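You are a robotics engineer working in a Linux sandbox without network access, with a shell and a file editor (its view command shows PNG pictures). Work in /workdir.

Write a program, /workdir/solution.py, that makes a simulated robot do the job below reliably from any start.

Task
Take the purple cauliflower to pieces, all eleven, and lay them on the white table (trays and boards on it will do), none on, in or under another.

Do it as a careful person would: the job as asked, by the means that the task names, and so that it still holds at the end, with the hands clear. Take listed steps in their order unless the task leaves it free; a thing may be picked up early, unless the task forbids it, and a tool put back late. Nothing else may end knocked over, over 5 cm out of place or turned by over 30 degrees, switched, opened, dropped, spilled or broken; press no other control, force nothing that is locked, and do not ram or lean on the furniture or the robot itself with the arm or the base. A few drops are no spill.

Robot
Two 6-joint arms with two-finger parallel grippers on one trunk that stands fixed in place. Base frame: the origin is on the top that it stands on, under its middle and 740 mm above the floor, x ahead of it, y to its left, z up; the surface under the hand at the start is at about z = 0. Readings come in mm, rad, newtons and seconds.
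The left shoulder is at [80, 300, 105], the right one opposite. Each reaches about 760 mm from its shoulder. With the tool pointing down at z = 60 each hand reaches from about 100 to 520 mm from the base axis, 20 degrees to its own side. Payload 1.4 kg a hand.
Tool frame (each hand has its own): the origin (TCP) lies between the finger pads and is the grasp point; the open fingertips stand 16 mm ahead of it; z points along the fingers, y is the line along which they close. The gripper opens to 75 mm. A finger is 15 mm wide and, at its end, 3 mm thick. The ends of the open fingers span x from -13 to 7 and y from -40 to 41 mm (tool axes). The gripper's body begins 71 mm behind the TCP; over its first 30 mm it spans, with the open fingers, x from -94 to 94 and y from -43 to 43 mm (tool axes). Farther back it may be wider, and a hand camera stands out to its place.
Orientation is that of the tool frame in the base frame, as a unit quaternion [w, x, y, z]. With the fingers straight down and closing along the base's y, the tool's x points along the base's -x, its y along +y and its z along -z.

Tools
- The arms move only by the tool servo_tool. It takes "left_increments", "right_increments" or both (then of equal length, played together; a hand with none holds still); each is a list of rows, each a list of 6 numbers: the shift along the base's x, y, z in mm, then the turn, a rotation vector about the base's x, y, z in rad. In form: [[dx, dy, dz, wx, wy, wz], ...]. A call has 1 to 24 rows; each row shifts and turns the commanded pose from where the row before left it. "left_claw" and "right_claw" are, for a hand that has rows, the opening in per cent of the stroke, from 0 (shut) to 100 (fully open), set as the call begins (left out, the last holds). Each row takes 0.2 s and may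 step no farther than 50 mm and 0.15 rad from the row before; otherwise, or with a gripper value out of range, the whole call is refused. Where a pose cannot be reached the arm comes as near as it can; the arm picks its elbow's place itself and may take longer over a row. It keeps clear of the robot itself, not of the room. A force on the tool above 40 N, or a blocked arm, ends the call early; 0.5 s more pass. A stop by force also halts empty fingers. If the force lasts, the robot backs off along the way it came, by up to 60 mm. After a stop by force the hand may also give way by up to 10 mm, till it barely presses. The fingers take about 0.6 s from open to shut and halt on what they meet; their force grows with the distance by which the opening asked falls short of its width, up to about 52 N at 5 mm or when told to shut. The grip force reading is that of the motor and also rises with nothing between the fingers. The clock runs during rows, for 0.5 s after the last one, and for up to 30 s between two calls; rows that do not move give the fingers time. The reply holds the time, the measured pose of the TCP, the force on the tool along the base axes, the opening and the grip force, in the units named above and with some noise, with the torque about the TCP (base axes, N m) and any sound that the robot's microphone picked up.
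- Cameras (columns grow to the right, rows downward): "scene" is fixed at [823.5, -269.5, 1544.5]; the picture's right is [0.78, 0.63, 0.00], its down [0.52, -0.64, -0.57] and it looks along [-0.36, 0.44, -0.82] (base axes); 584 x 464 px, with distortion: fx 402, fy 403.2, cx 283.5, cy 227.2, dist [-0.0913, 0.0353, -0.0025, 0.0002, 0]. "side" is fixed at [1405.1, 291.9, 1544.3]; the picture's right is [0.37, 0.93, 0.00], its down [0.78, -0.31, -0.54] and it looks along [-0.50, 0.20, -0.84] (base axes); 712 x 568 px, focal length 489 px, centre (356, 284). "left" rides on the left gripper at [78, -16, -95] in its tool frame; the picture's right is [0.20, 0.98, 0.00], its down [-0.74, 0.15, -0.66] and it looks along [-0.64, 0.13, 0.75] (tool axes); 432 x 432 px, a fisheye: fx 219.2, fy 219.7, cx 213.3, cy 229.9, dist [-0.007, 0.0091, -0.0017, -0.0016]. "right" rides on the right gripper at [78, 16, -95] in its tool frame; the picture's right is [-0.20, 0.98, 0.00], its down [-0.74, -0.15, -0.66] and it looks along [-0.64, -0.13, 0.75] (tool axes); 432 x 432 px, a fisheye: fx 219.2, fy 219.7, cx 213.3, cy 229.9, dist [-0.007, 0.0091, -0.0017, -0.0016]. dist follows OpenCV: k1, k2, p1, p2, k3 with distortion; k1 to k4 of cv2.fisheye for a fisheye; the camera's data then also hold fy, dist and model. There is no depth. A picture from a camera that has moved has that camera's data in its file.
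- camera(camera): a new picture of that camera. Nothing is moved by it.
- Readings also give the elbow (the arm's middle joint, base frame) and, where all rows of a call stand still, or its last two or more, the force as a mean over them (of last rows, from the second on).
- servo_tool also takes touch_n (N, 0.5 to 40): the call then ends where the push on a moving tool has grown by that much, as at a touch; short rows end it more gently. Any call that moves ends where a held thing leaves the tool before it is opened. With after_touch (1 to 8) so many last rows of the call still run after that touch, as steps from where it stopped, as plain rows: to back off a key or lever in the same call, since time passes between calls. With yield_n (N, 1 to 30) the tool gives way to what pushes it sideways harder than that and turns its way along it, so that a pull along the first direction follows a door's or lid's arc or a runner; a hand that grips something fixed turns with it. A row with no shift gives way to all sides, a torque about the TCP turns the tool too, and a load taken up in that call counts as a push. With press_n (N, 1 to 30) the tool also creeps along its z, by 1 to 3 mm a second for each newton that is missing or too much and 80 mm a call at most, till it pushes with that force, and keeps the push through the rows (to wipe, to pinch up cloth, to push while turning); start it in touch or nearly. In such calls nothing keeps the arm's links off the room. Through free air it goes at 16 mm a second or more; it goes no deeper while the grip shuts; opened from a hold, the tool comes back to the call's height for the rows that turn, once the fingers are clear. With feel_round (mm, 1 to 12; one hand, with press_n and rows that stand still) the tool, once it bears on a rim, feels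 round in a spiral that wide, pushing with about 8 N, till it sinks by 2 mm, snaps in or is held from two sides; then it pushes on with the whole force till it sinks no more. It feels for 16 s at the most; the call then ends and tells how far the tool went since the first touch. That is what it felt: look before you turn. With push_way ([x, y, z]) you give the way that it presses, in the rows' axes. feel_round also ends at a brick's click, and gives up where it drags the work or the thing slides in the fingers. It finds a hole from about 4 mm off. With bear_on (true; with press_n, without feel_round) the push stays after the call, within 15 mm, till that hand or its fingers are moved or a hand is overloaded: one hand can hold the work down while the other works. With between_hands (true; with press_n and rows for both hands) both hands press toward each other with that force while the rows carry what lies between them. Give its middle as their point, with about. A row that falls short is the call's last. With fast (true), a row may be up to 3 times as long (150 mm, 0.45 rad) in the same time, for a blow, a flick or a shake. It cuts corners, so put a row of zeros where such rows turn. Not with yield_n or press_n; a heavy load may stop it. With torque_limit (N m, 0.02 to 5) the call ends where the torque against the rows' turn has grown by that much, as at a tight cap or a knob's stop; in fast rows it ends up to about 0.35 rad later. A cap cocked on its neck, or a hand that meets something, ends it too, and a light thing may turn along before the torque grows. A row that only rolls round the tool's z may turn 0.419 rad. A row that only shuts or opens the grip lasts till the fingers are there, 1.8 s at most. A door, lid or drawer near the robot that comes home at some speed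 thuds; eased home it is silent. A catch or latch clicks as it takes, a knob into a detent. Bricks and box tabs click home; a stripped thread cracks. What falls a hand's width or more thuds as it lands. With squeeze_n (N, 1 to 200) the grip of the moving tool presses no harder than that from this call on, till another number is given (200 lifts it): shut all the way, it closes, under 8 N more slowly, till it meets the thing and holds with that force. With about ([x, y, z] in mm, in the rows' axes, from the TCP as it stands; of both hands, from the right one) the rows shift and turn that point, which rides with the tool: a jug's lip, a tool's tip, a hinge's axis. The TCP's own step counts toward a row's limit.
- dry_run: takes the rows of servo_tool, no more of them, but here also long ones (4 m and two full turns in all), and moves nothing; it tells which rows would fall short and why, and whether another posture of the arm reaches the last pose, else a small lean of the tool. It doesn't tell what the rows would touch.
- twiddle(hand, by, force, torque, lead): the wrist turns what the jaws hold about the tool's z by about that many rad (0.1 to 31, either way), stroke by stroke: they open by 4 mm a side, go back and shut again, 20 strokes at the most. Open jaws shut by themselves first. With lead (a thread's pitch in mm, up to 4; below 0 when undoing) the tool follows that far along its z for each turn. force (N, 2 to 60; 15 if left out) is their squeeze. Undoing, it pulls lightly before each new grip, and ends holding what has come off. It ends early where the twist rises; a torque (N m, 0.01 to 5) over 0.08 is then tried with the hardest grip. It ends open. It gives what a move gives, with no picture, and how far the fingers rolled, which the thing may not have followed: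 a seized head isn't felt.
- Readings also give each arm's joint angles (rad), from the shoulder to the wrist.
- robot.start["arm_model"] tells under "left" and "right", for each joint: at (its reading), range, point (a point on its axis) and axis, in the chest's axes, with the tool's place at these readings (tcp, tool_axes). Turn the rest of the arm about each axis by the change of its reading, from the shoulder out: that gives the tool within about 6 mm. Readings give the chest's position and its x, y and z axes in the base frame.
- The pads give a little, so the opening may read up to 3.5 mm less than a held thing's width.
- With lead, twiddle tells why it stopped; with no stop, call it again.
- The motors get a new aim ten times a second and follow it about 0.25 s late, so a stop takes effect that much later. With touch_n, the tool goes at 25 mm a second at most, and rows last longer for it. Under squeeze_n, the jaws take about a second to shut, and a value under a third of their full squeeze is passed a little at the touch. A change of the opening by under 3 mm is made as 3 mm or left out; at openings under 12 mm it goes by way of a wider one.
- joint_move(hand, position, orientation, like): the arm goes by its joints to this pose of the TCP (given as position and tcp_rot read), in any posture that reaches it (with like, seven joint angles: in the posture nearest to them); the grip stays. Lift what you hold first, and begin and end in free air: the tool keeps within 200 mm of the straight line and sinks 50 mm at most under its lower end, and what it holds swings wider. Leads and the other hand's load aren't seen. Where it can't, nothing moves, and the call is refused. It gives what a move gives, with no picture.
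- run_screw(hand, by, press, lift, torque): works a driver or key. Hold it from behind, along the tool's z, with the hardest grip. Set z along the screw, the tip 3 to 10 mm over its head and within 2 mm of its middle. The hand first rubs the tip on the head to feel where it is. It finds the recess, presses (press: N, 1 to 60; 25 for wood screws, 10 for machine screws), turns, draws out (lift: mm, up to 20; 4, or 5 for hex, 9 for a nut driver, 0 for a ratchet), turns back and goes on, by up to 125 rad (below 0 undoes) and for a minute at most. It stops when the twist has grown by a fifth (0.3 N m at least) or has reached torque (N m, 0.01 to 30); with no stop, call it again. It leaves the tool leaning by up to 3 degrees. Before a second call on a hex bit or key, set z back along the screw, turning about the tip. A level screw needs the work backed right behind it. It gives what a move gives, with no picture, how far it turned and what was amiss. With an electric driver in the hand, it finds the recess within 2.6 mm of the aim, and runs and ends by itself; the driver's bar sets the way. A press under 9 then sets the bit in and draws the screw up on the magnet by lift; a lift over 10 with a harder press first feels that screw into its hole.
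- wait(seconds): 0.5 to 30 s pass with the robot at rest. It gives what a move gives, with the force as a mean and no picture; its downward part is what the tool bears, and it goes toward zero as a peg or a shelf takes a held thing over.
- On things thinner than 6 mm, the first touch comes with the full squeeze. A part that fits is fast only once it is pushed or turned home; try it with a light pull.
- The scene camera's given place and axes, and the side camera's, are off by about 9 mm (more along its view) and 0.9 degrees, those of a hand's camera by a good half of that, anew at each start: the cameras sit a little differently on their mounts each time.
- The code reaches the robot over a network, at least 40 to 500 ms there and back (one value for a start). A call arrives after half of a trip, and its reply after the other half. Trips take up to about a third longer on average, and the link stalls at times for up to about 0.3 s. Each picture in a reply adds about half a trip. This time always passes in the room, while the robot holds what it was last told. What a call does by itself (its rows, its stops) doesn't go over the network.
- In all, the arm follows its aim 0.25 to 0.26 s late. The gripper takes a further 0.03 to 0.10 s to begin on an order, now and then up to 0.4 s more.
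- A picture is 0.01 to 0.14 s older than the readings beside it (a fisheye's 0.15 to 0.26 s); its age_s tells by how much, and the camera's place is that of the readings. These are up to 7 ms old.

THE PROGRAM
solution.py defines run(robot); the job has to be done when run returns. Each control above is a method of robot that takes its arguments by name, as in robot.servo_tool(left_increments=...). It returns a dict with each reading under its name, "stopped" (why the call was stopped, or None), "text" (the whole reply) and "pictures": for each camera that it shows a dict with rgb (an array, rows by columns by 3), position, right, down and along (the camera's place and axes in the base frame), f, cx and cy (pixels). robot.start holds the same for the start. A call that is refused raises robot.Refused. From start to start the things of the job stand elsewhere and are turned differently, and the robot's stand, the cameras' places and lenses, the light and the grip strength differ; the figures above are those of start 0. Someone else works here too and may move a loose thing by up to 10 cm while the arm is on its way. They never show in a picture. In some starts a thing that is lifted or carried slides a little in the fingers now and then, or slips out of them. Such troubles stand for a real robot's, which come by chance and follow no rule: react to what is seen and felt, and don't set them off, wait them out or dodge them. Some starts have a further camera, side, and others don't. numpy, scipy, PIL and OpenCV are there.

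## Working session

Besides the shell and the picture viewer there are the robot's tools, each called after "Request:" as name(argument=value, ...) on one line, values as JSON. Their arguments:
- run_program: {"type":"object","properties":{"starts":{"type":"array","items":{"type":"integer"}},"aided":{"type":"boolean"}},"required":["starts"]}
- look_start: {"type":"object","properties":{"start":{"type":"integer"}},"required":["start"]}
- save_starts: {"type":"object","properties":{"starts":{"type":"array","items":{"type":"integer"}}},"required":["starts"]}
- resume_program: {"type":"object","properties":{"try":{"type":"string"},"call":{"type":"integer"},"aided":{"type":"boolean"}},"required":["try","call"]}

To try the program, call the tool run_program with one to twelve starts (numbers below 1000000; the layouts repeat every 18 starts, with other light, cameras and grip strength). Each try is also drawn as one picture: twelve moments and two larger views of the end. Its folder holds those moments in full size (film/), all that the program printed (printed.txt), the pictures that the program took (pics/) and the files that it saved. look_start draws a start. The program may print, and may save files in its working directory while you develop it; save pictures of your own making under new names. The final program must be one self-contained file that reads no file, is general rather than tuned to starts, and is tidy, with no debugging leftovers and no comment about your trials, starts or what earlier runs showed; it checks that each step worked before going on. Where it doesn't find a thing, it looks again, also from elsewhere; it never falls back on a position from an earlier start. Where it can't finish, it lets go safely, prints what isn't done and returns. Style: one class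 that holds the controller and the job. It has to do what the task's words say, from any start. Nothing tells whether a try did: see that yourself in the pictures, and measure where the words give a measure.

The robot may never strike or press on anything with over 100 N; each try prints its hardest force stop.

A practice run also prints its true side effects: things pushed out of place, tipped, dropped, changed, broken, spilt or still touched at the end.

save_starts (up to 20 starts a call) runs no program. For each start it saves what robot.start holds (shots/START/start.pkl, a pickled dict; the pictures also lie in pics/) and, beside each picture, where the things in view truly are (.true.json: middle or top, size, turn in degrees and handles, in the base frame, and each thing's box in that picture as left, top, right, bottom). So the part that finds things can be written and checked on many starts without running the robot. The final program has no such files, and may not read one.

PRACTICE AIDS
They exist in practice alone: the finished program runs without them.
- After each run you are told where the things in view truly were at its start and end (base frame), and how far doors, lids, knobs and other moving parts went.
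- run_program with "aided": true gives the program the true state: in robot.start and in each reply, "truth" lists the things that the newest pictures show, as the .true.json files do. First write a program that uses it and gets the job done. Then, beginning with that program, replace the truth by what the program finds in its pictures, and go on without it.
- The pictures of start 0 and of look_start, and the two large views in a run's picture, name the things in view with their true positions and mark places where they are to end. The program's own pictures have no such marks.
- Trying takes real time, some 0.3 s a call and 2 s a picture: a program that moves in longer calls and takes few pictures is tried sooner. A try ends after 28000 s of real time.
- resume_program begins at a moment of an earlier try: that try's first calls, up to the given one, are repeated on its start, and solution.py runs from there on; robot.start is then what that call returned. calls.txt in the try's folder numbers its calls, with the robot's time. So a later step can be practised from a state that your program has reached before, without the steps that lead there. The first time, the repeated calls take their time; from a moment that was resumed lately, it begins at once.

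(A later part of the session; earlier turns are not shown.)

```bash
cd /workdir; cat src/arm.py src/grips.py src/stage.py src/face.py
```

```text
# ---------------------------------------------------------------- the arms

HANDS = ('left', 'right')
OTHER = dict(left='right', right='left')
JOINTS = [0, 1, 3, 4, 5, 6]
STIFFNESS = np.array([80e3, 80e3, 80e3, 10e3, 10e3, 10e3])  # N mm for each rad that a joint is off its aim
TIP = np.array([2.0, 0, 16])
FLIP = pose(axes=rot(np.pi * Z))
POLE = np.array([10.0, 0])


def elbow_room(points):
    """How far points lie inside the space over the table that is free of walls, and from the robot's pole."""
    return np.min([700 - points[..., 0], 425 - np.abs(points[..., 1]), points[..., 0] + 190,
                   norm(points[..., :2] - POLE, axis=-1) - 55], 0).min(-1)


def make_arm(model, chest):
    axes = unit(np.array(model['axis'])[JOINTS]) @ chest[:3, :3].T
    points = apply(chest, np.array(model['point'])[JOINTS])
    tool = chest @ pose(model['tcp'], square(np.array(model['tool_axes']).T))
    wrist = points[5] + axes[5] * dot(points[4] - points[5], axes[5])
    arm = SimpleNamespace(
        home=np.array(model['at'])[JOINTS], limits=np.array(model['range'])[JOINTS].T, axes=axes, points=points, tool=tool,
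        cross=np.array([np.cross(np.eye(3), axis) for axis in axes]), wrist=apply(inv(tool), wrist),
        lengths=norm(np.diff(np.vstack([points[1:4], wrist]), axis=0), axis=1))
    arm.zero = bearings(arm, tool)[0]
    arm.signs = np.sign(np.diag(bearings(arm, forward(arm, arm.home + 0.1 * np.eye(6))[0])[0] - arm.zero))
    return arm


def forward(arm, angles):
    """The tool's pose, and a point and the direction of each joint's axis, for one posture or many."""
    change = (angles - arm.home)[..., None, None]
    turns = np.eye(3) + np.sin(change) * arm.cross + (1 - np.cos(change)) * (arm.cross @ arm.cross)
    R, shift, points, axes = np.eye(3), 0, np.empty(angles.shape + (3,)), np.empty(angles.shape + (3,))
    for i in range(6):
        points[..., i, :], axes[..., i, :] = R @ arm.points[i] + shift, R @ arm.axes[i]
        R = R @ turns[..., i, :, :]
        shift = points[..., i, :] - R @ arm.points[i]
    return pose(shift, R) @ arm.tool, points, axes


def joint_errors(arms, pairs, levels):
    """How far each joint of both arms stands off its reading, going by sightings of the head.

    The two sightings of a pair show it in one place, and those in levels show it upright on the board."""
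    def misses(x):
        def seen(sight):
            return forward(arms[sight.hand], sight.angles + x.reshape(2, 6)[HANDS.index(sight.hand)])[0] @ sight.head
        found = [x / 0.04]
        for A, B in (map(seen, pair) for pair in pairs):
            found += [(apply(A, [15, -20, 20]) - apply(B, [15, -20, 20])) / 5, rotvec(A @ inv(B)) / 0.035]
        for A in map(seen, levels):
            found += [(apply(A, [20, -30, 0]) - BOARD)[2:] / 4, A[:2, 2] / 0.02]
        return np.concatenate(found)

    return dict(zip(HANDS, least_squares(misses, np.zeros(12), loss='soft_l1', f_scale=2, x_scale=0.04).x.reshape(2, 6)))


def bearings(arm, T):
    """The six angles that a pose of the tool asks of an ideal arm, and how much farther the arm could stretch."""
    wrist, z = apply(T, arm.wrist) - arm.points[0], T[..., :3, 2]
    ahead = unit(wrist * [1, 1, 0])
    aside = np.cross(Z, ahead)
    hand = unit(z - aside * dot(z, aside)[..., None])
    upper, fore, short = arm.lengths
    shoulder = arm.points[1] - arm.points[0]
    out = dot(wrist - short * hand, ahead) - norm(shoulder[:2])
    up = wrist[..., 2] - short * hand[..., 2] - shoulder[2]
    bend = np.arccos(np.clip((out ** 2 + up ** 2 - upper ** 2 - fore ** 2) / (2 * upper * fore), -1, 0.94))
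    lift = np.arctan2(up, out) + np.arctan2(fore * np.sin(bend), upper + fore * np.cos(bend))
    pitch = np.arctan2(dot(hand, ahead), -hand[..., 2]) - lift + bend
    hinge = np.cross(aside, hand)
    roll = np.arctan2(dot(T[..., :3, 1], hinge), dot(T[..., :3, 0], hinge))
    angles = [np.arctan2(ahead[..., 1], ahead[..., 0]), lift, bend, pitch, np.arcsin(dot(z, aside).clip(-1, 1)), roll]
    return np.stack(angles, -1), upper + fore - np.hypot(out, up)


def posture(arm, T):
    """Rough joint angles for one pose or many, and how far inside their limits they lie."""
    angles, slack = bearings(arm, T)
    angles = arm.home + arm.signs * (angles - arm.zero)
    margin = np.minimum(angles - arm.limits[0], arm.limits[1] - angles) - [0, 0, 0, 0, 0.2, 0]
    return angles, np.minimum(margin.min(-1), (slack - 10) / 150)


def jacobian(T, points, axes):
    return np.vstack([np.cross(axes, T[:3, 3] - points).T, axes.T])


def inverse(arm, goal, angles, margin=0.03):
    """Joint angles for a pose of the tool, sought from the given ones; None if there are none."""
    scale = np.repeat([1.0, 200.0], 3)
    for _ in range(40):
        T, points, axes = forward(arm, angles)
        miss = np.r_[goal[:3, 3] - T[:3, 3], rotvec(goal[:3, :3] @ T[:3, :3].T)] * scale
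        if norm(miss) < 0.1:
            return angles
        J = jacobian(T, points, axes) * scale[:, None]
        step = np.linalg.solve(J.T @ J + 25 * np.eye(6), J.T @ miss)
        angles = np.clip(angles + step * min(1, 0.4 / np.abs(step).max()), arm.limits[0] + margin, arm.limits[1] - margin)
    return None


def strain(arm, angles, point, force):
    """How far the joints' aims must lie ahead for the hand to exert a force at a point (both in the base frame)."""
    _, points, axes = forward(arm, angles)
    return dot(np.cross(axes, point[..., None, :] - points), force[..., None, :]) / STIFFNESS


def finger_points(gap, spacing=12):
    """Points on the two fingers, in the tool's frame."""
    outline = []
    for z in np.r_[np.arange(16, -26, -spacing), -38, -58]:
        edges = np.interp(-z, [-16, -6, 4, 25, 38, 54], [-3, -12, -21, -40, -60, -95]), np.interp(-z, [-16, 18], [7, 11])
        outline += [(x, z) for x in np.linspace(*edges, int((edges[1] - edges[0]) / (spacing * (1.6 - z / 30))) + 2)]
    x, z = np.array(outline).T
    thick = np.interp(-z, [-16, 8, 42, 70], [3, 5, 28, 15])
    points = np.vstack([np.c_[x, side * (1e-3 + share * thick), z] for side in (-1, 1) for share in (0, 1)])
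    return points + np.sign(points * Y) * np.asarray(gap)[..., None, None] / 2


def palm_points(camera):
    """Points on the rest of a gripper, with its camera."""
    ring = np.radians(np.arange(0, 360, 45))
    points = [[(x, y, z) for x in (-90, -55, -22, 10) for y in (-50, 0, 50) for z in (-82, -65)]]
    points += [np.c_[36 * np.cos(ring) - 44.5, 36 * np.sin(ring), np.full(8, z)] for z in (-100, -135, -170, -205)]
    points.append([camera * share + (1 - share) * np.array([10, 0, -110]) for share in (0, 0.35, 0.7)])
    points.append([camera + [2 + x, y, z - 5] for x in (-14, 14) for y in (-14, 14) for z in (-14, 14)])
    return np.vstack(points)


def hand_points(gap, camera):
    return np.vstack([finger_points(gap), palm_points(camera)])


# ---------------------------------------------------------------- grips, in the head's frame

# A floret comes off along z, so they are taken from the top down. For each: where the tip of the finger on its lower
# side goes, the way that the fingers point, the way to the other finger, the opening to come with, the force with
# which that tip is worked into a seam, and the least opening of a grip that goes deep enough to hold.
GRIPS = dict(
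    D=([26, -43, 70], [-0.15, 0.2, -0.96], [-0.12, 1, 0], 49, 10, 12),
    G=([-23, -15, 68], [0.24, 0.25, -0.94], [0.96, 0, 0.25], 39, 12, 19),
    B=([75, -13, 36], [-0.72, 0.23, -0.66], [-0.68, -0.05, 0.73], 50, 12, 22),
    I=([-36, -21, 19], [0.42, 0.25, -0.88], [0.9, 0.03, 0.43], 42, 5, 19),
    J=([-26, -46, -13], [0.55, 0.72, -0.42], [0.16, 0.41, 0.9], 56, 0, 12),
    H=([-18, -46, -13], [0.2, 0.95, -0.22], [0.05, 0.22, 0.97], 68, 0, 12),
    E=([-5, -54, 39], [-0.36, 0.68, -0.64], [0.78, 0.59, 0.19], 58, 0, 12),
    F=([13, -63, -15], [-0.1, 0.93, -0.33], [0.05, 0.33, 0.94], 58, 0, 12),
    C=([46, -52, -15], [-0.62, 0.66, -0.4], [-0.24, 0.31, 0.92], 58, 0, 12),
    A=([62, -15, -14], [-0.95, 0.18, -0.25], [-0.19, 0.03, 0.98], 52, 0, 12))


def both_rolls(middle, axes, **rest):
    """The two grips that have their fingertips on either side of a point; side tells which finger is the lower one."""
    return [SimpleNamespace(pose=pose(middle - R @ TIP, R), side=side, **rest)
            for side, R in ((-1, axes), (1, axes @ FLIP[:3, :3]))]


def grips_on(name, parts, swings=(0, -0.2, 0.2, -0.4, 0.4)):
    """Ways to take a floret, each with a measure of its faults."""
    tip, z, y, gap, push, _ = GRIPS[name]
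    axes, grips = frame(z, y), []
    pivot = tip + axes @ [0, gap / 2 + 1.5, -12 * (push == 0)]
    for swing in swings:
        R = axes @ rot(swing * Y)
        grips += both_rolls(pivot + R[:, 2] * 12 * (push == 0), R, name=name, tip=np.array(tip, float), gap=gap, push=push,
                            fault=(swing / 0.3) ** 2)
    for grip in grips:
        fingers = apply(grip.pose, finger_points(gap - 16, 5))
        for other in set(parts) - {name, CORE} if not push else ():
            grip.fault += (max(0, 9 - distance_to(SHAPE.bodies[other], fingers).min()) / 3) ** 2
    return grips


def stem_grips(parts):
    """Ways to take the stem, with one pad on a cut face."""
    grips = []
    for closing, aside in ((-Y, Z), (Z, -Y)):
        for lean in np.radians(np.arange(-90, 91, 15)):
            z = np.cos(lean) * X - np.sin(lean) * aside
            middle = (-41 if set(parts) & set('IJ') else -36) * X + 11.5 * closing + 5.5 * aside + 4 * z
            grips += both_rolls(middle, frame(z, closing), name=STEM, gap=42, push=0, fault=2 + lean ** 2)
    return grips


def core_grips(floret):
    """The two ways to hold the core from the upright cut face, between its underside and the seat of floret D.

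    They go as deep as they can without standing in the way of the floret that is to be pulled."""
    depth = dict(E=15, F=24, C=24, A=24).get(floret, 19)
    return [both_rolls([x, -depth, 17.5], frame([lean, -1, 0], Z), name=CORE, gap=58, push=0, fault=0)[roll]
            for roll, x, lean in ((0, 19.5, -0.26), (1, 16.5, 0.26))]


def root_of(name):
    return HEART + ROOT * SHAPE.axis.get(name, 0)


def resting_poses(parts):
    """The ways in which what is left of the head may lie on a level top, the steadiest first."""
    points = np.vstack([SHAPE.bodies[name].points for name in parts])
    middle = np.average([SHAPE.bodies[name].middle for name in parts], 0, [1 + 1.5 * (name == CORE) for name in parts])
    ways = np.vstack([-Z, Y, SPHERE])
    height = ((points - middle) @ ways.T).max(0)
    steady = height < np.where(ways @ ways.T > 0.94, height, 999).min(1) + 1.5
    downs = [0, 1]
    for i in np.argsort(height):
        if steady[i] and (ways[downs] @ ways[i]).max() < 0.92:
            downs.append(i)
    return [pose((height[i] + middle @ ways[i]) * Z, frame(-ways[i], np.cross(ways[i], [1, 0, 0.01])).T) for i in downs]


# ---------------------------------------------------------------- where the two hands work together

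LAG = 0.46  # rad; an arm counts as blocked when a joint is much farther than this from its aim
KNUCKLES = np.array([(0, 0, 16), (-90, -50, -70), (-90, 50, -70), (10, -55, -70), (10, 55, -70), (100, 0, -105),
                     (-80, 0, -205), (-10, 0, -205), (-45, -36, -205), (-45, 36, -205)], float)


def strain_cost(arm, T, point, force):
    """How awkward it is for an arm to reach tool poses and to pull there; also the middle line of the arm."""
    angles, margin = posture(arm, T)
    bent = angles + strain(arm, angles, point, force)
    (_, joints, _), (sprung, sprung_joints, _) = forward(arm, angles), forward(arm, bent)
    away, away_margin = posture(arm, back(T, 70))
    margin = np.min([margin, away_margin, np.minimum(bent - arm.limits[0], arm.limits[1] - bent).min(1)], 0)
    points = np.concatenate([apply(T, KNUCKLES), apply(sprung, KNUCKLES), apply(sprung, [[0, 0, 70]])], 1)
    links = np.concatenate([joints[:, 2:], sprung_joints[:, 2:], forward(arm, away)[1][:, 2:]], 1)
    room = np.min([points[..., 2].min(1) - 80, links[..., 2].min(1) - 110, elbow_room(points) - 30, elbow_room(links) - 60], 0)
    jump = norm(sprung[:, :3, 3] - T[:, :3, 3], axis=1)
    cost = (np.maximum(0, 0.2 - margin) / 0.06) ** 2 + (np.maximum(0, -room) / 8) ** 2 + jump / 60
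    cost += (np.maximum(0, np.abs(bent - angles).max(1) - LAG + 0.03) / 0.04) ** 2
    return cost, angles, np.concatenate([joints[:, 2:], (joints[:, 2:3] + joints[:, 3:4]) / 2], 1)


def stage(arms, grips, faults, point, pull, random, near):
    """A pose of the head in which one arm can hold it and the other can pull along its z, at a point.

    Each arm has a choice of grips; near names one arm and the posture that it has now. Returns the pose, the number of
    each arm's grip, and the cost."""
    count = 4000
    T = pose(random.uniform([250, -120, 130], [500, 120, 280], (count, 3)), Rotation.random(count, random).as_matrix())
    picks = np.stack([random.integers(len(choice), size=count) for choice in grips], 1)
    for spread in np.geomspace(0.5, 0.04, 7):
        force, heart = pull * T[:, :3, 2], apply(T, point)
        fits = [strain_cost(arm, T @ choice[pick], heart, sign * force)
                for arm, choice, pick, sign in zip(arms, grips, picks.T, (-1, 1))]
        room = norm(fits[0][2][:, :, None] - fits[1][2][:, None], axis=3).min((1, 2))
        cost = fits[0][0] + fits[1][0] + faults[tuple(picks.T)] + (np.maximum(0, 130 - room) / 10) ** 2 + heart[:, 2] / 150
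        cost += (heart[:, 1] / 150) ** 2 + (1 - T[:, 2, 2]) ** 2
        cost += 0.15 * norm(fits[near[0]][1] - near[1], axis=1)
        best = np.argsort(cost)[:int(300 * spread)]
        result = T[best[0]], picks[best[0]], cost[best[0]]
        parents = np.resize(best, 1500)
        T, picks, size = T[parents], picks[parents], spread * (np.arange(1500) >= len(best))[:, None]
        T = pose(T[:, :3, 3] + 100 * size * random.normal(size=(1500, 3)), rot(size * random.normal(size=(1500, 3))) @ T[:, :3, :3])
        fresh = random.random(1500) < 0.5 * size[:, 0]
        picks[fresh] = np.stack([random.integers(len(choice), size=fresh.sum()) for choice in grips], 1)
    return result


@functools.lru_cache(None)
def face_edges(parts):
    """Points round what is left of the upright cut face, and the outward direction at each."""
    drawn = np.zeros((440, 640), np.uint8)
    for name in set(parts) & set(FACE):
        cv2.fillPoly(drawn, [np.round(4 * (np.reshape(FACE[name], (-1, 2)) + [60, 10])).astype(np.int32)], 1)
    drawn = cv2.morphologyEx(drawn, cv2.MORPH_CLOSE, np.ones((5, 5)))
    rim = np.vstack([ring[::8, 0] for ring in cv2.findContours(drawn, cv2.RETR_LIST, cv2.CHAIN_APPROX_NONE)[0]])
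    down, right = np.gradient(cv2.GaussianBlur(drawn.astype(np.float32), (0, 0), 4))
    out = -unit(np.c_[sample(right, rim), np.zeros(len(rim)), sample(down, rim)])
    return np.c_[rim[:, 0] / 4 - 60, np.zeros(len(rim)), rim[:, 1] / 4 - 10], out


def track_face(view, T, parts, slack=(10.0, 0.08)):
    """Fits the head's pose in the camera's frame to the edges of its cut face. Returns it, and the share that fits."""
    points, outward = face_edges(parts)
    middle, start = points.mean(0), T
    light = cv2.GaussianBlur(np.log(view.soft + 30), (0, 0), 0.8)
    slopes = [np.gradient(light[..., colour])[::-1] for colour in range(3)]
    cream = cv2.GaussianBlur(1 - np.maximum(view.dark, view.purple > 0.11).astype(np.float32), (0, 0), 1.0)

    def seen_at(T):
        pixels = project(view, apply(T, points))
        along = unit(project(view, apply(T, points + 0.5 * np.cross(Y, outward))) - pixels)[:, ::-1] * [-1, 1]
        return pixels, along * np.sign(dot(along, project(view, apply(T, points + 0.5 * outward)) - pixels))[:, None]

    def edginess(pixels, out):
        x, y = np.moveaxis(np.round(pixels).astype(int).clip(0, np.array(light.shape[1::-1]) - 1), -1, 0)
        drop = np.array([-right[y, x] * out[..., 0] - down[y, x] * out[..., 1] for right, down in slopes])
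        twist = np.array([right[y, x] * out[..., 1] - down[y, x] * out[..., 0] for right, down in slopes])
        strength = np.maximum(drop - np.abs(twist), -0.5 * drop - np.abs(twist)).max(0).clip(0, None)
        return strength / (strength + 0.02) * sample(cream, pixels - 2.5 * out)

    def moved(T, x):
        return T @ pose(x[:3]) @ about(middle, x[3:])

    sight = unit(apply(T, middle))
    across = frame(sight, Y)[:, :2]
    sides = np.arange(-3 * slack[0], 3 * slack[0] + 0.1, 1.2)
    shifts = np.stack(np.meshgrid(sides, sides), -1).reshape(-1, 2) @ across.T
    tried = []
    for deeper in np.linspace(-2, 2, 7) * slack[0]:
        for spin in np.linspace(-1.2, 1.2, 5) * slack[1]:
            guess = pose(deeper * sight) @ about(apply(T, middle), spin * sight) @ T
            out = seen_at(guess)[1][::2]
            score = edginess(project(view, apply(guess, points[::2]) + shifts[:, None]), out).mean(1)
            tried.append((score.max(), pose(shifts[score.argmax()]) @ guess))
    fits = []
    for _, T in sorted(tried, key=lambda item: -item[0])[:4]:
        for reach in (6, 4, 3, 2):
            pixels, out = seen_at(T)
            steps = np.arange(-reach, reach + 0.1, 0.5)
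            profile = edginess(pixels[:, None] + out[:, None] * steps[:, None], out[:, None])
            share = np.clip(profile - 0.8 * profile.max(1, keepdims=True), 0, None) * (np.abs(steps - steps[profile.argmax(1), None]) < 2)
            found, weight = pixels + out * (share @ steps / (share.sum(1) + 1e-9))[:, None], profile.max(1)

            def misses(x):
                miss = dot(project(view, apply(moved(T, x), points)) - found, out)
                off = inv(start) @ moved(T, x)
                return np.r_[weight * miss / np.sqrt(1 + np.abs(miss)), (apply(off, middle) - middle) / slack[0], rotvec(off) / slack[1]]

            T = moved(T, least_squares(misses, np.zeros(6), x_scale=np.repeat([1, 0.02], 3), max_nfev=8).x)
        covered = sample(view.dark, seen_at(T)[0]).mean()
        fits.append((T, float(edginess(*seen_at(T)).mean() / max(0.6, 1 - covered))))
    return max(fits, key=lambda fit: fit[1])
```

```bash
cd /workdir; cat src/vision.py src/find.py; cat dev/x.py dev/f3.py
```

```text
# ---------------------------------------------------------------- pictures

def make_view(picture):
    rgb = np.asarray(picture['rgb']).astype(np.float32)
    soft = cv2.GaussianBlur(rgb, (0, 0), 0.7)
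    white = soft[(soft.min(2) > 0.75 * soft.max(2)) & (soft.min(2) > 0.6 * np.percentile(soft, 85))]
    if len(white) > 1000:
        soft *= np.median(white.mean(1, keepdims=True) / white, 0)
    red, green, blue = soft[..., 0], soft[..., 1], soft[..., 2]
    purple = (np.minimum(red, blue) - green) / (np.maximum(red, blue) + 15)
    yellow = ((red + green) / 2 - blue) / (red + 15) * (green > 0.62 * red)
    mask = cv2.morphologyEx((purple > 0.11).astype(np.uint8), cv2.MORPH_OPEN, np.ones((2, 2)))
    return SimpleNamespace(
        grey=rgb.mean(2), soft=soft, purple=purple, yellow=yellow,
        mask=cv2.morphologyEx(mask, cv2.MORPH_CLOSE, np.ones((7, 7))),
        dark=((soft.max(2) < 0.42 * np.percentile(soft, 85)) & (purple < 0.11)).astype(np.float32),
        focal=np.array([picture['f'], picture.get('fy', picture['f'])]), centre=np.array([picture['cx'], picture['cy']]),
        fisheye=picture.get('model') == 'fisheye', dist=np.array(picture.get('dist', np.zeros(5)), float),
        pose=pose(picture['position'], square(np.column_stack([picture['right'], picture['down'], picture['along']]))))


def project(view, points):
    """Pixels of points that are given in the camera's frame."""
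    k = view.dist
    if view.fisheye:
        off = np.hypot(points[..., 0], points[..., 1]) + 1e-9
        angle = np.arctan2(off, points[..., 2])
        a = np.minimum(angle ** 2, 2.0)
        flat = points[..., :2] * (angle * (1 + a * (k[0] + a * (k[1] + a * (k[2] + a * k[3])))) / off)[..., None]
    else:
        x, y = points[..., 0] / points[..., 2], points[..., 1] / points[..., 2]
        r = np.minimum(x * x + y * y, 2.0)
        gain = 1 + r * (k[0] + r * (k[1] + r * k[4]))
        flat = np.stack([x * gain + 2 * k[2] * x * y + k[3] * (r + 2 * x * x),
                         y * gain + 2 * k[3] * x * y + k[2] * (r + 2 * y * y)], -1)
    return flat * view.focal + view.centre


def rays(view, pixels):
    """Directions, in the camera's frame, in which pixels are seen."""
    want = flat = (np.asarray(pixels, float) - view.centre) / view.focal
    for _ in range(8):
        size = norm(flat, axis=-1, keepdims=True) + 1e-9
        way = np.concatenate([flat * np.sin(size) / size, np.cos(size)] if view.fisheye else [flat, size * 0 + 1], -1)
        flat = flat + want - (project(view, way) - view.centre) / view.focal
    return unit(way)


def sample(image, pixels):
    pixels = np.asarray(pixels, float)
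    return ndimage.map_coordinates(image, [pixels[..., 1], pixels[..., 0]], order=1, mode='nearest')


def within(view, pixels, margin=3):
    return ((pixels > margin) & (pixels < np.array(view.grey.shape[::-1]) - 1 - margin)).all(-1)


def contrast(image, mask, scale):
    """The detail of a picture at one scale inside a mask, evened out in strength."""
    def blur(values, sigma):
        return cv2.GaussianBlur(values * mask, (0, 0), sigma) / (cv2.GaussianBlur(mask, (0, 0), sigma) + 1e-4)
    detail = blur(image, 0.3 * scale) - blur(image, 1.2 * scale)
    return detail / (np.sqrt(blur(detail ** 2, 2 * scale)) + 0.03)


def render(view, T, parts):
    """Draws the purple of the parts of a head at T in the camera's frame: its mask, its shade and the cells seen."""
    eye = inv(T)[:3, 3]
    facing = (unit(eye - SHAPE.cells) * SHAPE.normals).sum(1)
    seen = np.flatnonzero(np.isin(SHAPE.owner, list(parts)) & (facing > -0.1))
    for name in parts:
        hidden = hidden_by(SHAPE.bodies[name], SHAPE.cells[seen] + 2 * SHAPE.normals[seen], eye)
        seen = seen[~hidden | (SHAPE.owner[seen] == name)]
    seen = seen[np.argsort(-norm(SHAPE.cells[seen] - eye, axis=1))]
    corners = np.round(16 * project(view, apply(T, SHAPE.nodes))).astype(np.int32)[SHAPE.quads[seen]]
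    shade = np.zeros_like(view.grey)
    for quad, value in zip(corners, 1 + SHAPE.shade[seen]):
        cv2.fillConvexPoly(shade, quad, value, cv2.LINE_4, 4)
    return (shade > 0).astype(np.float32), shade, seen, facing[seen]


def edge_matches(view, image, pixels, out, reach, least):
    """The pixels where an image falls off most steeply along the outward directions, and whether it does so enough."""
    steps = np.arange(-reach - 2, reach + 2.1, 0.5)
    line = pixels[:, None] + out[:, None] * steps[:, None]
    values = sample(cv2.GaussianBlur(image.astype(np.float32), (0, 0), 1.0), line)
    drop = values[:, :-8] - values[:, 8:]
    best = (drop * (1 - 0.25 * np.abs(steps[4:-4]) / reach)).argmax(1)
    near = np.clip(drop - 0.6 * drop[np.arange(len(drop)), best, None], 0, None) * (np.abs(np.arange(drop.shape[1]) - best[:, None]) < 5)
    found = pixels + out * (near @ steps[4:-4] / (near.sum(1) + 1e-9))[:, None]
    return found, (near.max(1, initial=0) > 0.4 * least) & (sample(view.dark, found + 3 * out) < 0.5) & within(view, found)


def outline_matches(view, T, mask, seen, reach):
    """Points on the drawn purple's outline, its outward direction there, and where the real outline lies, if it does."""
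    points = SHAPE.nodes[np.unique(SHAPE.quads[seen])]
    pixels = project(view, apply(T, points))
    soft = cv2.GaussianBlur(cv2.morphologyEx(mask, cv2.MORPH_CLOSE, np.ones((7, 7))), (0, 0), 2.0)
    level = sample(soft, pixels)
    rim = np.flatnonzero((level < 0.68) & within(view, pixels) & (sample(ndimage.maximum_filter(view.dark, 5), pixels) < 0.5))
    rim = rim[np.argsort(level[rim])]
    rim = rim[np.unique(pixels[rim] // 5, axis=0, return_index=True)[1]]
    out = -unit(np.stack([sample(slope, pixels[rim]) for slope in np.gradient(soft)[::-1]], -1))
    return points[rim], out, *edge_matches(view, view.mask, pixels[rim], out, reach, 0.55)


def board_matches(view, B, reach):
    """Likewise for the outline of the board, whose top is at B in the camera's frame."""
    eye, points, outward = inv(B)[:3, 3], [], []
    for way in (X, Y, -X, -Y):
        edge = way * BOARD - Z * BOARD * (eye @ way > np.abs(way) @ BOARD)
        points.append(edge + np.linspace(-0.9, 0.9, 25)[:, None] * np.cross(Z, way) * BOARD)
        outward.append(np.tile(way, (25, 1)))
    points, outward = np.vstack(points), np.vstack(outward)
    pixels = project(view, apply(B, points))
    out = unit(project(view, apply(B, points + np.cross(Z, outward))) - pixels)[:, ::-1] * [-1, 1]
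    found, good = edge_matches(view, view.yellow.clip(0, None), pixels, out, reach, 0.17)
    return points, out, found, good & (sample(view.mask, found + 3 * out) < 0.5) & within(view, pixels)


def patch_matches(real, drawn, pixels, reach):
    """Where the patches of the drawn picture round some pixels lie in the real one, and how alike they are."""
    half = 8 + reach // 3
    pad = half + reach
    real, drawn = np.pad(real, pad), np.pad(drawn, pad)
    found, alike = pixels.copy(), np.zeros(len(pixels))
    for i, (x, y) in enumerate(np.round(pixels).astype(int) + pad):
        score = cv2.matchTemplate(real[y - pad:y + pad + 1, x - pad:x + pad + 1],
                                  drawn[y - half:y + half + 1, x - half:x + half + 1], cv2.TM_CCORR_NORMED)
        _, best, _, (u, v) = cv2.minMaxLoc(score)
        if 0 < u < 2 * reach and 0 < v < 2 * reach:
            low, high = score[[v, v - 1], [u - 1, u]], score[[v, v + 1], [u + 1, u]]
            found[i] += np.array([u, v]) - reach + 0.5 * (high - low) / (2 * best - low - high + 1e-9)
            alike[i] = best
    return found, alike


def track(view, T, B, parts, slack=(10.0, 0.08), reaches=(27, 12, 5, 3)):
    """Fits the poses of the head (T) and of the board that it lies on (B, or None) in the camera's frame to a picture.

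    Returns both, and the share of the head's outline that fits."""
    start, light, real_mask = T, np.log(view.grey + 10), view.mask.astype(np.float32)
    middle = np.mean([SHAPE.bodies[name].middle for name in parts], 0)
    trust = np.r_[np.repeat(1 / np.array(slack), 3), 0.02, 0.02, 2]
    for reach in reaches:
        mask, shade, seen, facing = render(view, T, parts)
        edge, out, found, good = outline_matches(view, T, mask, seen, reach)
        if good.sum() < 8:
            return start, B, 0.0
        cells = SHAPE.cells[seen[facing > 0.3]]
        pixels = project(view, apply(T, cells))
        pick = np.flatnonzero(within(view, pixels) & (sample(ndimage.minimum_filter(mask, 7), pixels) > 0.5))
        pick = pick[np.unique(pixels[pick] // (9 + reach // 3), axis=0, return_index=True)[1]]
        scale = 2.8 + 0.08 * reach
        real, drawn = contrast(light, real_mask, scale) * real_mask, contrast(shade, mask, scale) * mask
        spots, alike = patch_matches(real, drawn, pixels[pick], reach)
        matches = [(edge, out, found, 0.6 * good)]
        matches += [(cells[pick], np.tile(way, (len(pick), 1)), spots, np.clip(3 * (alike - 0.45), 0, 1)) for way in np.eye(2)]
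        rim = board_matches(view, T if B is None else B, reach + 2)
        matches.append((*rim[:3], rim[3] * (B is not None)))
        points, ways, targets, weight = (np.concatenate(column) for column in zip(*matches))
        on_board = np.arange(len(points)) >= len(points) - len(rim[0])
        for width in np.geomspace(reach, 0.7 + reach / 20, 12):
            plane = T if B is None else B
            there, pivot = np.where(on_board[:, None], apply(plane, points), apply(T, points)), apply(T, middle)
            now = project(view, there)
            slopes = 10 * np.stack([((project(view, there + 0.1 * way) - now) * ways).sum(1) for way in (X, Y, Z)], 1)
            miss = ((targets - now) * ways).sum(1)
            off = np.where(on_board | (np.arange(len(points)) < len(edge)), miss, norm(targets - now, axis=1))
            w = weight / (1 + (off / width) ** 2) / max(1, width / 3)
            turning = np.cross(there - pivot, slopes)
            sliding = np.c_[slopes @ plane[:3, :2], turning @ plane[:3, 2]] * on_board[:, None]
            back = np.r_[apply(start, middle) - pivot, rotvec(start[:3, :3] @ T[:3, :3].T), 0, 0, 0]
            rows = np.vstack([np.c_[slopes, turning, sliding] * w[:, None], np.diag(trust)])
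            step = np.linalg.lstsq(rows, np.r_[miss * w, back * trust], rcond=None)[0]
            motion = pose(step[:3]) @ about(pivot, step[3:6])
            T = motion @ T
            if B is not None:
                B = motion @ pose(B[:3, :2] @ step[6:8]) @ about(pivot, step[8] * B[:3, 2]) @ B
    pixel = norm(apply(T, middle)) / view.focal[0]
    return T, B, float(np.mean(good / (1 + (miss[:len(edge)] / max(1.5, 1.2 / pixel)) ** 2)))


def blobs(view, least):
    """The purple patches of a picture, the largest first, each as its pixels."""
    count, labels, stats, _ = cv2.connectedComponentsWithStats(view.mask)
    order = [i for i in np.argsort(-stats[:, cv2.CC_STAT_AREA]) if i and stats[i, cv2.CC_STAT_AREA] >= least]
    return [np.argwhere(labels == i)[:, ::-1].astype(float) for i in order]


def at_height(view, camera, pixels, height):
    """Where the rays through pixels meet a level plane."""
    ways = rays(view, pixels) @ camera[:3, :3].T
    return camera[:3, 3] + ways * ((height - camera[2, 3]) / np.minimum(ways[..., 2:], -0.02))


def find_board(view, camera, near):
    """The pose of the top of the yellow board round a point, roughly; None if there is none."""
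    grid = np.stack(np.meshgrid(np.arange(-240, 241, 3.0), np.arange(-240, 241, 3.0), [0]), -1)[:, :, 0] + [*near[:2], BOARD[2]]
    pixels = project(view, apply(inv(camera), grid))
    known = within(view, pixels) & (sample(view.dark + view.mask, pixels) < 0.5)
    vote = (np.clip((sample(view.yellow, pixels) - 0.22) * 10, -1, 1) * known).astype(np.float32)
    tried = []
    for turn in np.radians(np.arange(0, 180, 4)):
        inside = (np.abs((grid - grid[80, 80])[25:-25, 25:-25] @ rot(turn * Z)) < BOARD).all(-1)
        _, score, _, (u, v) = cv2.minMaxLoc(cv2.filter2D(vote, -1, inside.astype(np.float32) / inside.sum()))
        tried.append((score, pose(grid[v, u], rot(turn * Z))))
    score, B = max(tried, key=lambda item: item[0])
    return B if score > 0.25 else None


def recognise(view, camera, blob, parts, rests, board):
    """Finds the head that makes a purple patch by trying it in each resting pose at every turn round the vertical."""
    real = np.zeros_like(view.grey)
    real[blob[:, 1].astype(int), blob[:, 0].astype(int)] = 1
    tried = []
    for rest in rests:
        for turn in np.radians(np.arange(0, 360, 15)):
            T = pose(axes=rot(turn * Z)) @ rest
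            dome = apply(T, SHAPE.cells[np.isin(SHAPE.owner, list(parts))]).mean(0)
            T = pose(at_height(view, camera, blob.mean(0), dome[2]) - dome) @ T
            for again in (True, False):
                mask = render(view, inv(camera) @ T, parts)[0]
                if again and mask.any():
                    real_at, drawn_at = at_height(view, camera, [blob.mean(0), np.argwhere(mask).mean(0)[::-1]], dome[2])
                    T = pose(real_at - drawn_at) @ T
            tried.append(((mask * real).sum() / np.maximum(mask, real).sum(), T))
    best, B = (None, None, 0.0), None if board is None else inv(camera) @ board
    for _, T in sorted(tried, key=lambda item: -item[0])[:8]:
        best = max(best, track(view, inv(camera) @ T, B, parts, (10, 0.1), (20, 10, 5, 3)), key=lambda fit: fit[2])
        if best[2] > 0.7:
            break
    return best


def aligned(view, T, parts):
    """A rough pose of the head in the camera's frame, moved so that it covers the purple patch that suits it best."""
    drawn = np.argwhere(render(view, T, parts)[0] > view.dark)[:, ::-1]
    near = [blob for blob in blobs(view, len(drawn) / 3) if len(drawn) and norm(blob.mean(0) - drawn.mean(0)) < 130]
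    if not near:
        return T
    middle = apply(T, np.mean([SHAPE.bodies[name].middle for name in parts], 0))
    was, now = rays(view, [drawn.mean(0), near[0].mean(0)])
    scale = np.clip(np.sqrt(len(drawn) / len(near[0])), 0.7, 1.4)
    return pose(scale * rot(np.cross(was, now)) @ middle - middle) @ T


def census(view, T, parts, possible):
    """The parts that a head at T has, going by which florets add their purple to its outline."""
    drawn, usable = render(view, T, parts)[0], ndimage.maximum_filter(view.dark, 7) == 0
    for name in possible:
        changed = parts.replace(name, '') if name in parts else name + parts
        other = render(view, T, changed)[0]
        area = ndimage.binary_erosion(drawn > other if name in parts else other > drawn, iterations=4) & usable
        if area.sum() > 250 and (view.mask[area].mean() < 0.15 if name in parts else view.mask[area].mean() > 0.9):
            parts, drawn = changed, other
    return parts


def recount(view, T, B, parts, possible, slack):
    """Like track, from a rough pose, for a head that may have other florets than was thought. Also returns its parts."""
    def fit(parts):
        return (*max((track(view, start, B, parts, slack) for start in (T, aligned(view, T, parts))), key=lambda fit: fit[2]), parts)

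    best = fit(parts)
    if best[2] < 0.42 and len(parts) > 2:
        fewer = max((fit(parts.replace(name, '')) for name in parts if name != CORE), key=lambda fit: fit[2])
        best = fewer if fewer[2] > 0.55 else best
    counted = census(view, best[0], best[3], possible) if best[2] > 0.3 else best[3]
    if counted not in (best[3], CORE):
        best = (*track(view, *best[:2], counted, slack), counted)
    return best


def fingertip(view, apex, root):
    """The pixel of a dark fingertip's apex before a light ground, near where apex and root of the finger are expected."""
    along = unit(apex - root)
    across = np.array([-along[1], along[0]])
    ahead, aside = np.arange(-45, 30, 0.25), np.arange(-32, 32.1, 0.25)
    strip = sample(cv2.GaussianBlur(view.grey, (0, 0), 0.5), apex + ahead[:, None, None] * along + aside[:, None] * across)
    light, dark, base = np.percentile(strip[-120:], 60), np.percentile(strip[:80], 8), slice(0, 40)
    for _ in range(2):
        labels, count = ndimage.label(strip < (light + dark) / 2)
        sizes = np.bincount(labels[base].ravel(), minlength=count + 2)
        finger = labels == 1 + sizes[1:].argmax()
        top = np.flatnonzero(finger.any(1)).max(initial=0)
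        if not 60 < top < len(ahead) - 24:
            return None
        column = np.nonzero(finger[top - 6:top + 1])[1].mean()
        light = np.median(strip[top + 8:top + 24, max(0, int(column) - 20):int(column) + 20])
        dark, base = np.percentile(strip[top - 60:top][finger[top - 60:top]], 25), slice(top - 60, top - 20)
    return apex + ahead[top] * along + (aside[0] + 0.25 * column) * across


def true_mount(view, mount, gap):
    """Corrects a hand camera's pose in the tool's frame by where the two fingertips show; None if they do not fit."""
    tips = np.array([[7, side * (gap / 2 + 1.3), 16] for side in (-1, 1)])
    expected = [project(view, apply(inv(mount), points)) for points in (tips, tips * [1, 1.12, 1] - 30 * Z)]
    seen = [fingertip(view, apex, root) for apex, root in zip(*expected)]
    if seen[0] is None or seen[1] is None:
        return None

    def moved(x):
        return pose(mount[:3, 3] + x[:3], rot(np.radians(x[3:])) @ mount[:3, :3])

    def misses(x):
        return np.r_[(project(view, apply(inv(moved(x)), tips)) - seen).ravel() / 0.4, x[:3] / 6, x[3:] / 0.4]

    fit = least_squares(misses, np.zeros(6))
    return moved(fit.x) if np.abs(fit.fun).max() < 3 else None
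import pickle,time,traceback,os
np.set_printoptions(suppress=True,precision=1,linewidth=200)
SHOTS=[];FOL=[];VERB=[0]
def heard(r): return ' '.join(l[6:] for l in r.get('text','').split('\n') if l.startswith('heard'))
def ii(v): return ','.join('%d'%round(x) for x in v)
def ff(v): return ','.join('%.2f'%x for x in v)
class Done(BaseException): pass
class Dev(Cook):
    def __init__(s,robot,state=None):
        s.n=0;s.stop=None;s.last=''
        if state:
            s.__dict__.update(pickle.load(open('/workdir/dev/st/%s.pkl'%state,'rb')));s.robot=robot;s.now.update({k:v for k,v in robot.start.items() if k!='pictures'});s.stop=None;s.key=state.rsplit('_',1)[0]+'r';s.failures.setdefault('S',0)
            if 'by_core' in s.__dict__: s.held=CORE if s.__dict__.pop('by_core') else getattr(s,'held',None) if s.carrier else None
        else:
            Cook.__init__(s,robot);s.key='%s%d'%(TAG,int(abs(robot.start['pictures']['scene']['position'][0]*10))%10000)
        print('key',s.key)
    def p(s,*a): print(*a,end=' | ')
    def call(s,control,**a):
        s.n+=1;r=Cook.call(s,control,**a)
        if r.get('stopped') and 'as much as was asked' not in r['stopped']: s.p('STOP',r['stopped'][11:].split(';')[0][:110].replace('the ',''))
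        if heard(r): s.p('<%s>'%heard(r).strip())
        return r
    def keep(s,name=None):
        os.makedirs('/workdir/dev/st',exist_ok=True)
        pickle.dump({k:v for k,v in s.__dict__.items() if k not in('robot','seen','stop','now')}|{'now':{k:v for k,v in s.now.items() if k!='pictures'}},open('/workdir/dev/st/%s_%s.pkl'%(s.key,name or s.n),'wb'))
    def step(s,name):
        s.keep();print('\n@%d t%d %s:'%(s.n,s.now['time'],s.parts),end=' ')
        if s.stop and s.stop(s): raise Done
        return Cook.step(s,name)
    def picture(s,h):
        s.seen=Cook.picture(s,h);return s.seen
    def follow(s,h,*a,**k):
        old=s.head[h];parts=s.parts;ob=s.board.get(h);r=Cook.follow(s,h,*a,**k);FOL.append(dict(good=r,q={x:s.angles(x) for x in HANDS},tools={x:s.tool(x) for x in HANDS},heads=dict(s.head),carrier=s.carrier,sag={x:s.sag(x) for x in HANDS},n=s.n,h=h,old=old,new=s.head[h],board=ob,parts=parts,a=a,k=k,cam=s.seen[1],score=SC[0],tool=s.tool(h),pic=s.now['pictures'][h]));d=inv(old)@s.head[h];c=[20,-30,30];e=norm(apply(d,c)-c)
        if VERB[0]>1 or not r or k.get('guesses') or e>(25 if k.get('count') else 6): s.p('see',h[0],'%.2f'%SC[0],ii(apply(d,c)-c),'%d°'%np.degrees(norm(rotvec(d))),'' if r else 'BAD')
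        if parts!=s.parts: s.p('CENSUS',s.parts)
        if VERB[0]>1 or not r or parts!=s.parts: s.shot(h,'%d'%s.n)
        return r
    def identify(s,h,spot,side):
        r=Cook.identify(s,h,spot,side);s.p('id',h[0],ii(spot),r,'%.2f'%SC[1],*((ii(s.head[h][:3,3]),'yaw%d'%np.degrees(np.arctan2(s.head[h][1,0],s.head[h][0,0])),'up',ff(s.head[h][2,:3])) if r else ()));s.shot(h,'id%d'%s.n);return r
    def shot(s,h,text=''):
        view,cam=s.seen;im=view.soft.clip(0,255).astype(np.uint8)[...,::-1].copy();c=np.array([216,216])
        if h in s.head:
            T=inv(cam)@s.head[h];m=render(view,T,s.parts)[0];cv2.drawContours(im,cv2.findContours((m>0.5).astype(np.uint8),cv2.RETR_LIST,cv2.CHAIN_APPROX_NONE)[0],-1,(0,255,0),1)
            c=project(view,apply(T,np.mean([SHAPE.bodies[n].middle for n in s.parts],0))).astype(int).clip(135,297)
            if inv(T)[1,3]>0:
                for q in project(view,apply(T,face_edges(s.parts)[0])): cv2.circle(im,tuple(q.astype(int).tolist()),0,(0,0,255),-1)
        im=im[c[1]-135:c[1]+135,c[0]-135:c[0]+135].copy();cv2.putText(im,'%s %s %.2f'%(h[0],text,SC[0]),(3,14),0,0.5,(0,0,255),1);SHOTS.append(im)
    def calibrate(s,h,e=None):
        Cook.calibrate(s,h,e)
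        if e or VERB[0]>1: s.p('cal',*(ii(np.degrees(s.ideal[x].home-s.arm[x].home)) for x in HANDS),'mount',*('%d:%s'%(len(s.mounts[x]),ii(s.mount[x][:3,3]-s.nominal[x][:3,3])) for x in HANDS))
    def tips(s,h,grip=None):
        T=inv(s.head[h])@s.tool(h);k=(grip.side if grip else -1)*Y*(s.gap(h)/2+1.5)
        return '%s/%s g%.0f'%(ii(apply(T,TIP+k)),ii(apply(T,TIP-k)),s.gap(h))
    def choose(s,*a):
        r=Cook.choose(s,*a);s.chosen=r[0];return r
    def touch(s,h,grip):
        s.p(grip.name,h[0],'z',ff(grip.pose[:3,2]),'s%d'%grip.side,'' if s.carrier else 'cost%.1f'%s.chosen);Cook.touch(s,h,grip);s.p('touch',s.tips(h,grip))
    def take(s,h,grip):
        Cook.take(s,h,grip)
        if VERB[0] and grip.name!=CORE:
            old=dict(s.head);s.follow(h,(5,.05));s.shot(h,grip.name);s.p('took',s.tips(h,grip));s.head=old
        else: s.p('g%.0f'%s.gap(h))
    def work_in(s,h,grip,force,rock=0.,tilt=0.):
        Cook.work_in(s,h,grip,force,rock,tilt)
        if VERB[0]>1 and grip.name!='D':
            old=dict(s.head);s.p('w%d'%force,s.tips(h,grip));s.follow(h,(4,.04));s.p('=',s.tips(h,grip));s.head=old
        if grip.name=='D' and rock: s.p('w%d'%force,s.tips(h,grip).split('/')[0],'g%.0f'%s.gap(h))
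    def turn_head(s): s.p('TURN');Cook.turn_head(s);s.p('yaw%d'%np.degrees(np.arctan2(s.head['left'][1,0],s.head['left'][0,0])))
    def plan(s,*a):
        r=Cook.plan(s,*a);s.p('stage%.1f'%SC[2],ii(r[0][:3,3]),'up%.1f'%r[0][2,2]);return r
    def exert(s,h,f,pt,tools=None):
        r=Cook.exert(s,h,f,pt,tools);s.forces=getattr(s,'forces',[])[-1:]+[(norm(f),norm(s.force(h)),tools is not None)];return r
    def pull(s,h,root):
        r=Cook.pull(s,h,root);s.p('pull',r,'F%d (%d:%d)%s'%(s.forces[-1][0],*s.forces[-2][:2],' wig'*s.forces[-1][2]),'g%.0f,%.0f'%(s.gap(h),s.gap(OTHER[h])))
        return r
    def holds_well(s,h,hold):
        r=Cook.holds_well(s,h,hold);off=inv(hold.pose)@inv(s.head[h])@s.tool(h);s.p('hold','ok' if r else 'NO','%.2f'%SC[0],ii(apply(off,TIP)-TIP),ii(np.degrees(rotvec(off)))+'°','g%.1f'%s.gap(h))
        if VERB[0]: s.shot(h,'hold%d'%s.n)
        return r
    def attempt(s,*a): return Cook.attempt(*a)
    def patches(s,h):
        r=Cook.patches(s,h);new=[ii(p[:2]) for p,_ in r if s.room_at(p)>45 and s.room_by_head(p)>90]
        if new: s.p('new',*new)
        return r
    def lay(s,h):
        Cook.lay(s,h);s.p('lay',ii(s.laid[-1]))
SC=[0,0,0]
def _wrap(f,i,k):
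    def g(*a,**kw):
        r=f(*a,**kw);SC[k]=r[i];return r
    return g
track=_wrap(track,2,0);track_face=_wrap(track_face,1,0);recognise=_wrap(recognise,2,1);stage=_wrap(stage,2,2)
def go(g,stop=None,f=None):
    g.stop=stop;t=time.process_time()
    try: (f or g.work)()
    except Done: pass
    except Exception: print('\nCRASH',traceback.format_exc()[-700:])
    print('\nEND @%d t%d cpu%d'%(g.n,g.now['time'],time.process_time()-t),g.parts);ims=SHOTS[-24:];cols=6
    while ims and len(ims)%cols: ims.append(0*ims[0])
    if ims: cv2.imwrite('/workdir/tmp/m_%s.png'%g.key,np.vstack([np.hstack(ims[i:i+cols]) for i in range(0,len(ims),cols)]))
    pickle.dump(FOL,open('/workdir/tmp/f_%s.pkl'%g.key,'wb'))
    print('\n'*2500)
def at_follow(robot,state,n,file=None):
    g=Dev(robot,state);r=[r for r in pickle.load(open('/workdir/tmp/%s.pkl'%(file or 'f_'+state.split('_')[0]),'rb')) if r['n']==n][0]
    for h in HANDS: g.told[h]=g.reading(h);g.aim[h]=g.tool(h);g.head[h]=g.tool(h)@inv(r['tools'][h])@r['heads'][h]
    g.parts=r['parts'];return g
def wrench(g,h,root):
    H=g.head[h];f=g.force(h);m=1000*np.array(g.now[h+'_moment'])+np.cross(g.tool(h)[:3,3]-apply(H,root),f)
    return H[:3,:3].T@f,H[:3,:3].T@m
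TAG='d'
def run(robot):
    g=at_follow(robot,'d8455_192',214,'keep_d8455');root=root_of('B');VERB[0]=1
    def f():
        for s in (30,34,38): g.jaws('right',0,10,squeeze_n=s);print(s,g.gap('right'),g.now['right_gripper_force'],g.pops)
    go(g,f=f)
```

```bash
cd /workdir; cat dev/mock.py; cat dev/ed.py; cat dev/pr.sh; ls dev; ls | head -40; cat dev/t4.py | head -60
```

```text
import sys,json,os
os.environ['OMP_NUM_THREADS']='1';os.environ['OPENBLAS_NUM_THREADS']='1'
for _f in 'head tables geom shape vision find face arm grips stage ctl+job'.split(): exec(compile(''.join(open('/workdir/src/%s.py'%_g).read() for _g in _f.split('+')),_f,'exec'))
exec(open('/workdir/dev/x.py').read());TAG='m'
def Mtruth(t):
    c=[x for x in t if x['name']=='purple cauliflower'][0];return pose(c['centre'],rot(np.radians(c['yaw'])*Z))@pose([0,19.5,-19.5])
class Robot:
    class Refused(Exception): pass
    def __init__(r,n):
        r.start=pickle.load(open('/workdir/shots/%d/start.pkl'%n,'rb'));r.M=None
        for f in ('scene','side','left','right'):
            try: r.M=Mtruth(json.load(open('/workdir/shots/%d/pics/000_%s.true.json'%(n,f)))['things']);break
            except Exception: pass
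        r.t=0;r.worst=0
    def servo_tool(r,**a):
        g=r.g;out=dict(stopped=None,text='')
        for h in HANDS:
            if h+'_increments' not in a: continue
            q=g.angles(h);T=r.T[h]
            for row in a[h+'_increments']:
                assert norm(row[:3])<=50 and norm(row[3:])<=.15
                T=pose(T[:3,3]+row[:3],rot(row[3:])@T[:3,:3]);q2=inverse(g.ideal[h],T,q,0)
                if q2 is None: r.miss+=1
                else: q=q2
            r.T[h]=T;P=forward(g.ideal[h],q)[0];x=Rotation.from_matrix(P[:3,:3]).as_quat();j=np.zeros(7);j[JOINTS]=q
            out.update({h+'_position':P[:3,3],h+'_tcp_rot':[x[3],*x[:3]],h+'_joint angles':j})
            if h+'_claw' in a: out[h+'_finger_gap']=a[h+'_claw']*.75 or 36
            n=len(a[h+'_increments'])
        r.t+=.2*n+.7;out['time']=r.t
        if r.miss: print('MISS%d'%r.miss,end=' ');r.miss=0
        return out
class Mock(Dev):
    def __init__(s,robot):
        Cook.__init__(s,robot);s.n=0;s.key='m';robot.g=s;robot.T=dict(s.aim);robot.miss=0;s.stop=None
    def keep(s,*a): pass
    def shot(s,*a): pass
    def follow(s,*a,**k): return True
    def patches(s,h): return []
    def look_down(s,h,t):
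        s.travel(h,s.eye_pose(h,np.array([*t,0.]),330));return [(apply(s.robot.M,[20,-37,35]),5000)]
    def identify(s,h,spot,side):
        s.travel(h,s.eye_pose(h,spot,215,side));M=s.robot.M;s.head=dict.fromkeys(HANDS,M);s.p(ii(M[:3,3]),'yaw%d'%np.degrees(np.arctan2(M[1,0],M[0,0])))
        if 'D' in s.parts: s.tray=M@pose([20.6,-37.4,0]);s.board=dict.fromkeys(HANDS,s.tray)
        s.calibrate(h);return True
    def touch(s,h,grip):
        s.p(grip.name,h[0],'f%.1f'%grip.fault,'' if s.carrier else 'cost%.1f'%s.chosen);Cook.touch(s,h,grip)
    def take(s,h,grip): Cook.take(s,h,grip)
    def holds_well(s,h,hold): return Cook.holds_well(s,h,hold)
    def exert(s,h,f,pt,tools=None):
        if tools is None: return Cook.exert(s,h,f,pt,tools)
        return Cook.exert(s,h,0*f,pt,tools)
    def work_in(s,h,grip,force,rock=0.,tilt=0.):
        Cook.work_in(s,h,grip,force,rock,tilt);s.pops+=tilt>.12
    def raise_up(s,h,name):
        if name!='D': return Cook.raise_up(s,h,name)
        pts=s.points_on(h,name);s.line(h,pose(45*Z)@s.aim[h]);s.parts=s.parts.replace('D','');s.load[h]=pts;s.robot.M=s.head[h];return False
    def pull(s,h,root):
        s.brace(HANDS);s.exert(h,27*Z,root);return True
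if __name__=='__main__':
  for n in map(int,sys.argv[1:]):
    print('\n== start',n,end='');r=Robot(n)
    if r.M is None: continue
    g=Mock(r);t=time.time()
    try: g.work()
    except Exception: print(traceback.format_exc()[-900:])
    print('\nend',g.parts,'t%d cpu%d'%(r.t,time.time()-t))
def sub(f,pairs):
    s=open(f).read()
    for a,b in pairs:
        if isinstance(a,tuple): i=s.index(a[0]);a=s[i:s.index(a[1],i)] if a[1] else s[i:]
        assert a in s,(f,a)
        s=s.replace(a,b)
    open(f,'w').write(s)
#!/bin/bash
n=$(ls /workdir/runs | sort | tail -1 | cut -d_ -f1); [ -n "$1" ] && n=$1
for d in /workdir/runs/${n}_*; do basename $d; grep -v '^$' $d/printed.txt | cut -c1-${2:-700}; done
an1.py
an2.py
an3.py
an4.py
an5.py
an6.py
b.sh
base.py
build.sh
c0.pkl
c0D.pkl
c0_B.pkl
c0_B1.pkl
c0_Din.pkl
c0_Dpop.pkl
c0_G1.pkl
c0_hold.pkl
c0_hold2.pkl
c0_holdG.pkl
c0_loneA.pkl
c0_near.pkl
c0_nearH.pkl
c0_noD.pkl
c0_noDB.pkl
c0_offB.pkl
c0_offC.pkl
c0_offE.pkl
c0_offG.pkl
c0_preA.pkl
c0_preE.pkl
c0_preF.pkl
c0_preJ.pkl
c0_zH.pkl
c0_zI.pkl
c0_zJ.pkl
cal.py
cells.pkl
dome.pkl
e1.py
e10.py
e11.py
e12.py
e13.py
e14.py
e15.py
e16.py
e17.py
e18.py
e19.py
e2.py
e20.py
e21.py
e22.py
e23.py
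e24.py
e25.py
e26.py
e27.py
e28.py
e29.py
e3.py
e30.py
e31.py
e4.py
e5.py
e6.py
e7.py
e8.py
e9.py
ed.py
f1.py
f10.py
f11.py
f12.py
f13.py
f14.py
f15.py
f2.py
f3.py
f4.py
f5.py
f6.py
f7.py
f8.py
f9.py
face363.pkl
face434.pkl
fake.py
final.sh
fv.py
geo.py
grips_search.py
hull.pkl
hull.py
kin.py
lastpics.sh
lib.py
lib2.py
load.py
mktab.py
mktab2.py
mock.py
model.py
mont.py
off.py
pr.sh
rect.pkl
s12_J.pkl
s2_A.pkl
s2_A2.pkl
s2_B.pkl
s2_DE.pkl
s2_Drim.pkl
s2_hold.pkl
s2_noB.pkl
s2_over.pkl
s2_over2.pkl
s2_pop.pkl
s2_pry.pkl
s_B.pkl
s_B2.pkl
s_B8.pkl
s_D.pkl
s_hold.pkl
s_hold7.pkl
src_v1
st
st1.py
st2.py
st3.py
st4.py
stereo.pkl
t1.py
t10.py
t11.py
t12.py
t13.py
t2.py
t20.py
t21.py
t22.py
t23.py
t24.py
t25.py
t3.py
t4.py
t5.py
t6.py
t7.py
t8.py
t9.py
tab.pkl
top.py
views4.pkl
views_all.pkl
vis.py
w184.pkl
w435.pkl
ws.py
x.py
x_old.py
dev
pics
runs
shots
solution.py
src
start0
tmp
exec(open('dev/mock.py').read().split("if __name__")[0])
cg=core_grips()
exec(open('dev/grips_search.py').read().split("# Where a finger can be worked")[0])
obst=cKDTree(np.vstack([apply(c.pose,finger_points(36,5)) for c in cg]))
for name,parts in [a.split(':') for a in sys.argv[1:]]:
    T,w,f=free_grips(name,parts,obst,np.random.default_rng(1))
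    print(name,parts);shown=[]
    for i in range(len(T)):
        if len(shown)>3 or any(apart(T[i],P)[1]<.4 for P in shown): continue
        shown.append(T[i]);judge_grips(name,parts,np.repeat(T[i:i+1],8,0),obst)
        print('  f%.1f w%d'%(f[i],w[i]),'mid',ii(apply(T[i],TIP)),'z',ff(T[i,:3,2]),'y',ff(T[i,:3,1]),'room depth slope slip skew apart',ff([d[0] for d in DBG[:6]]))
```

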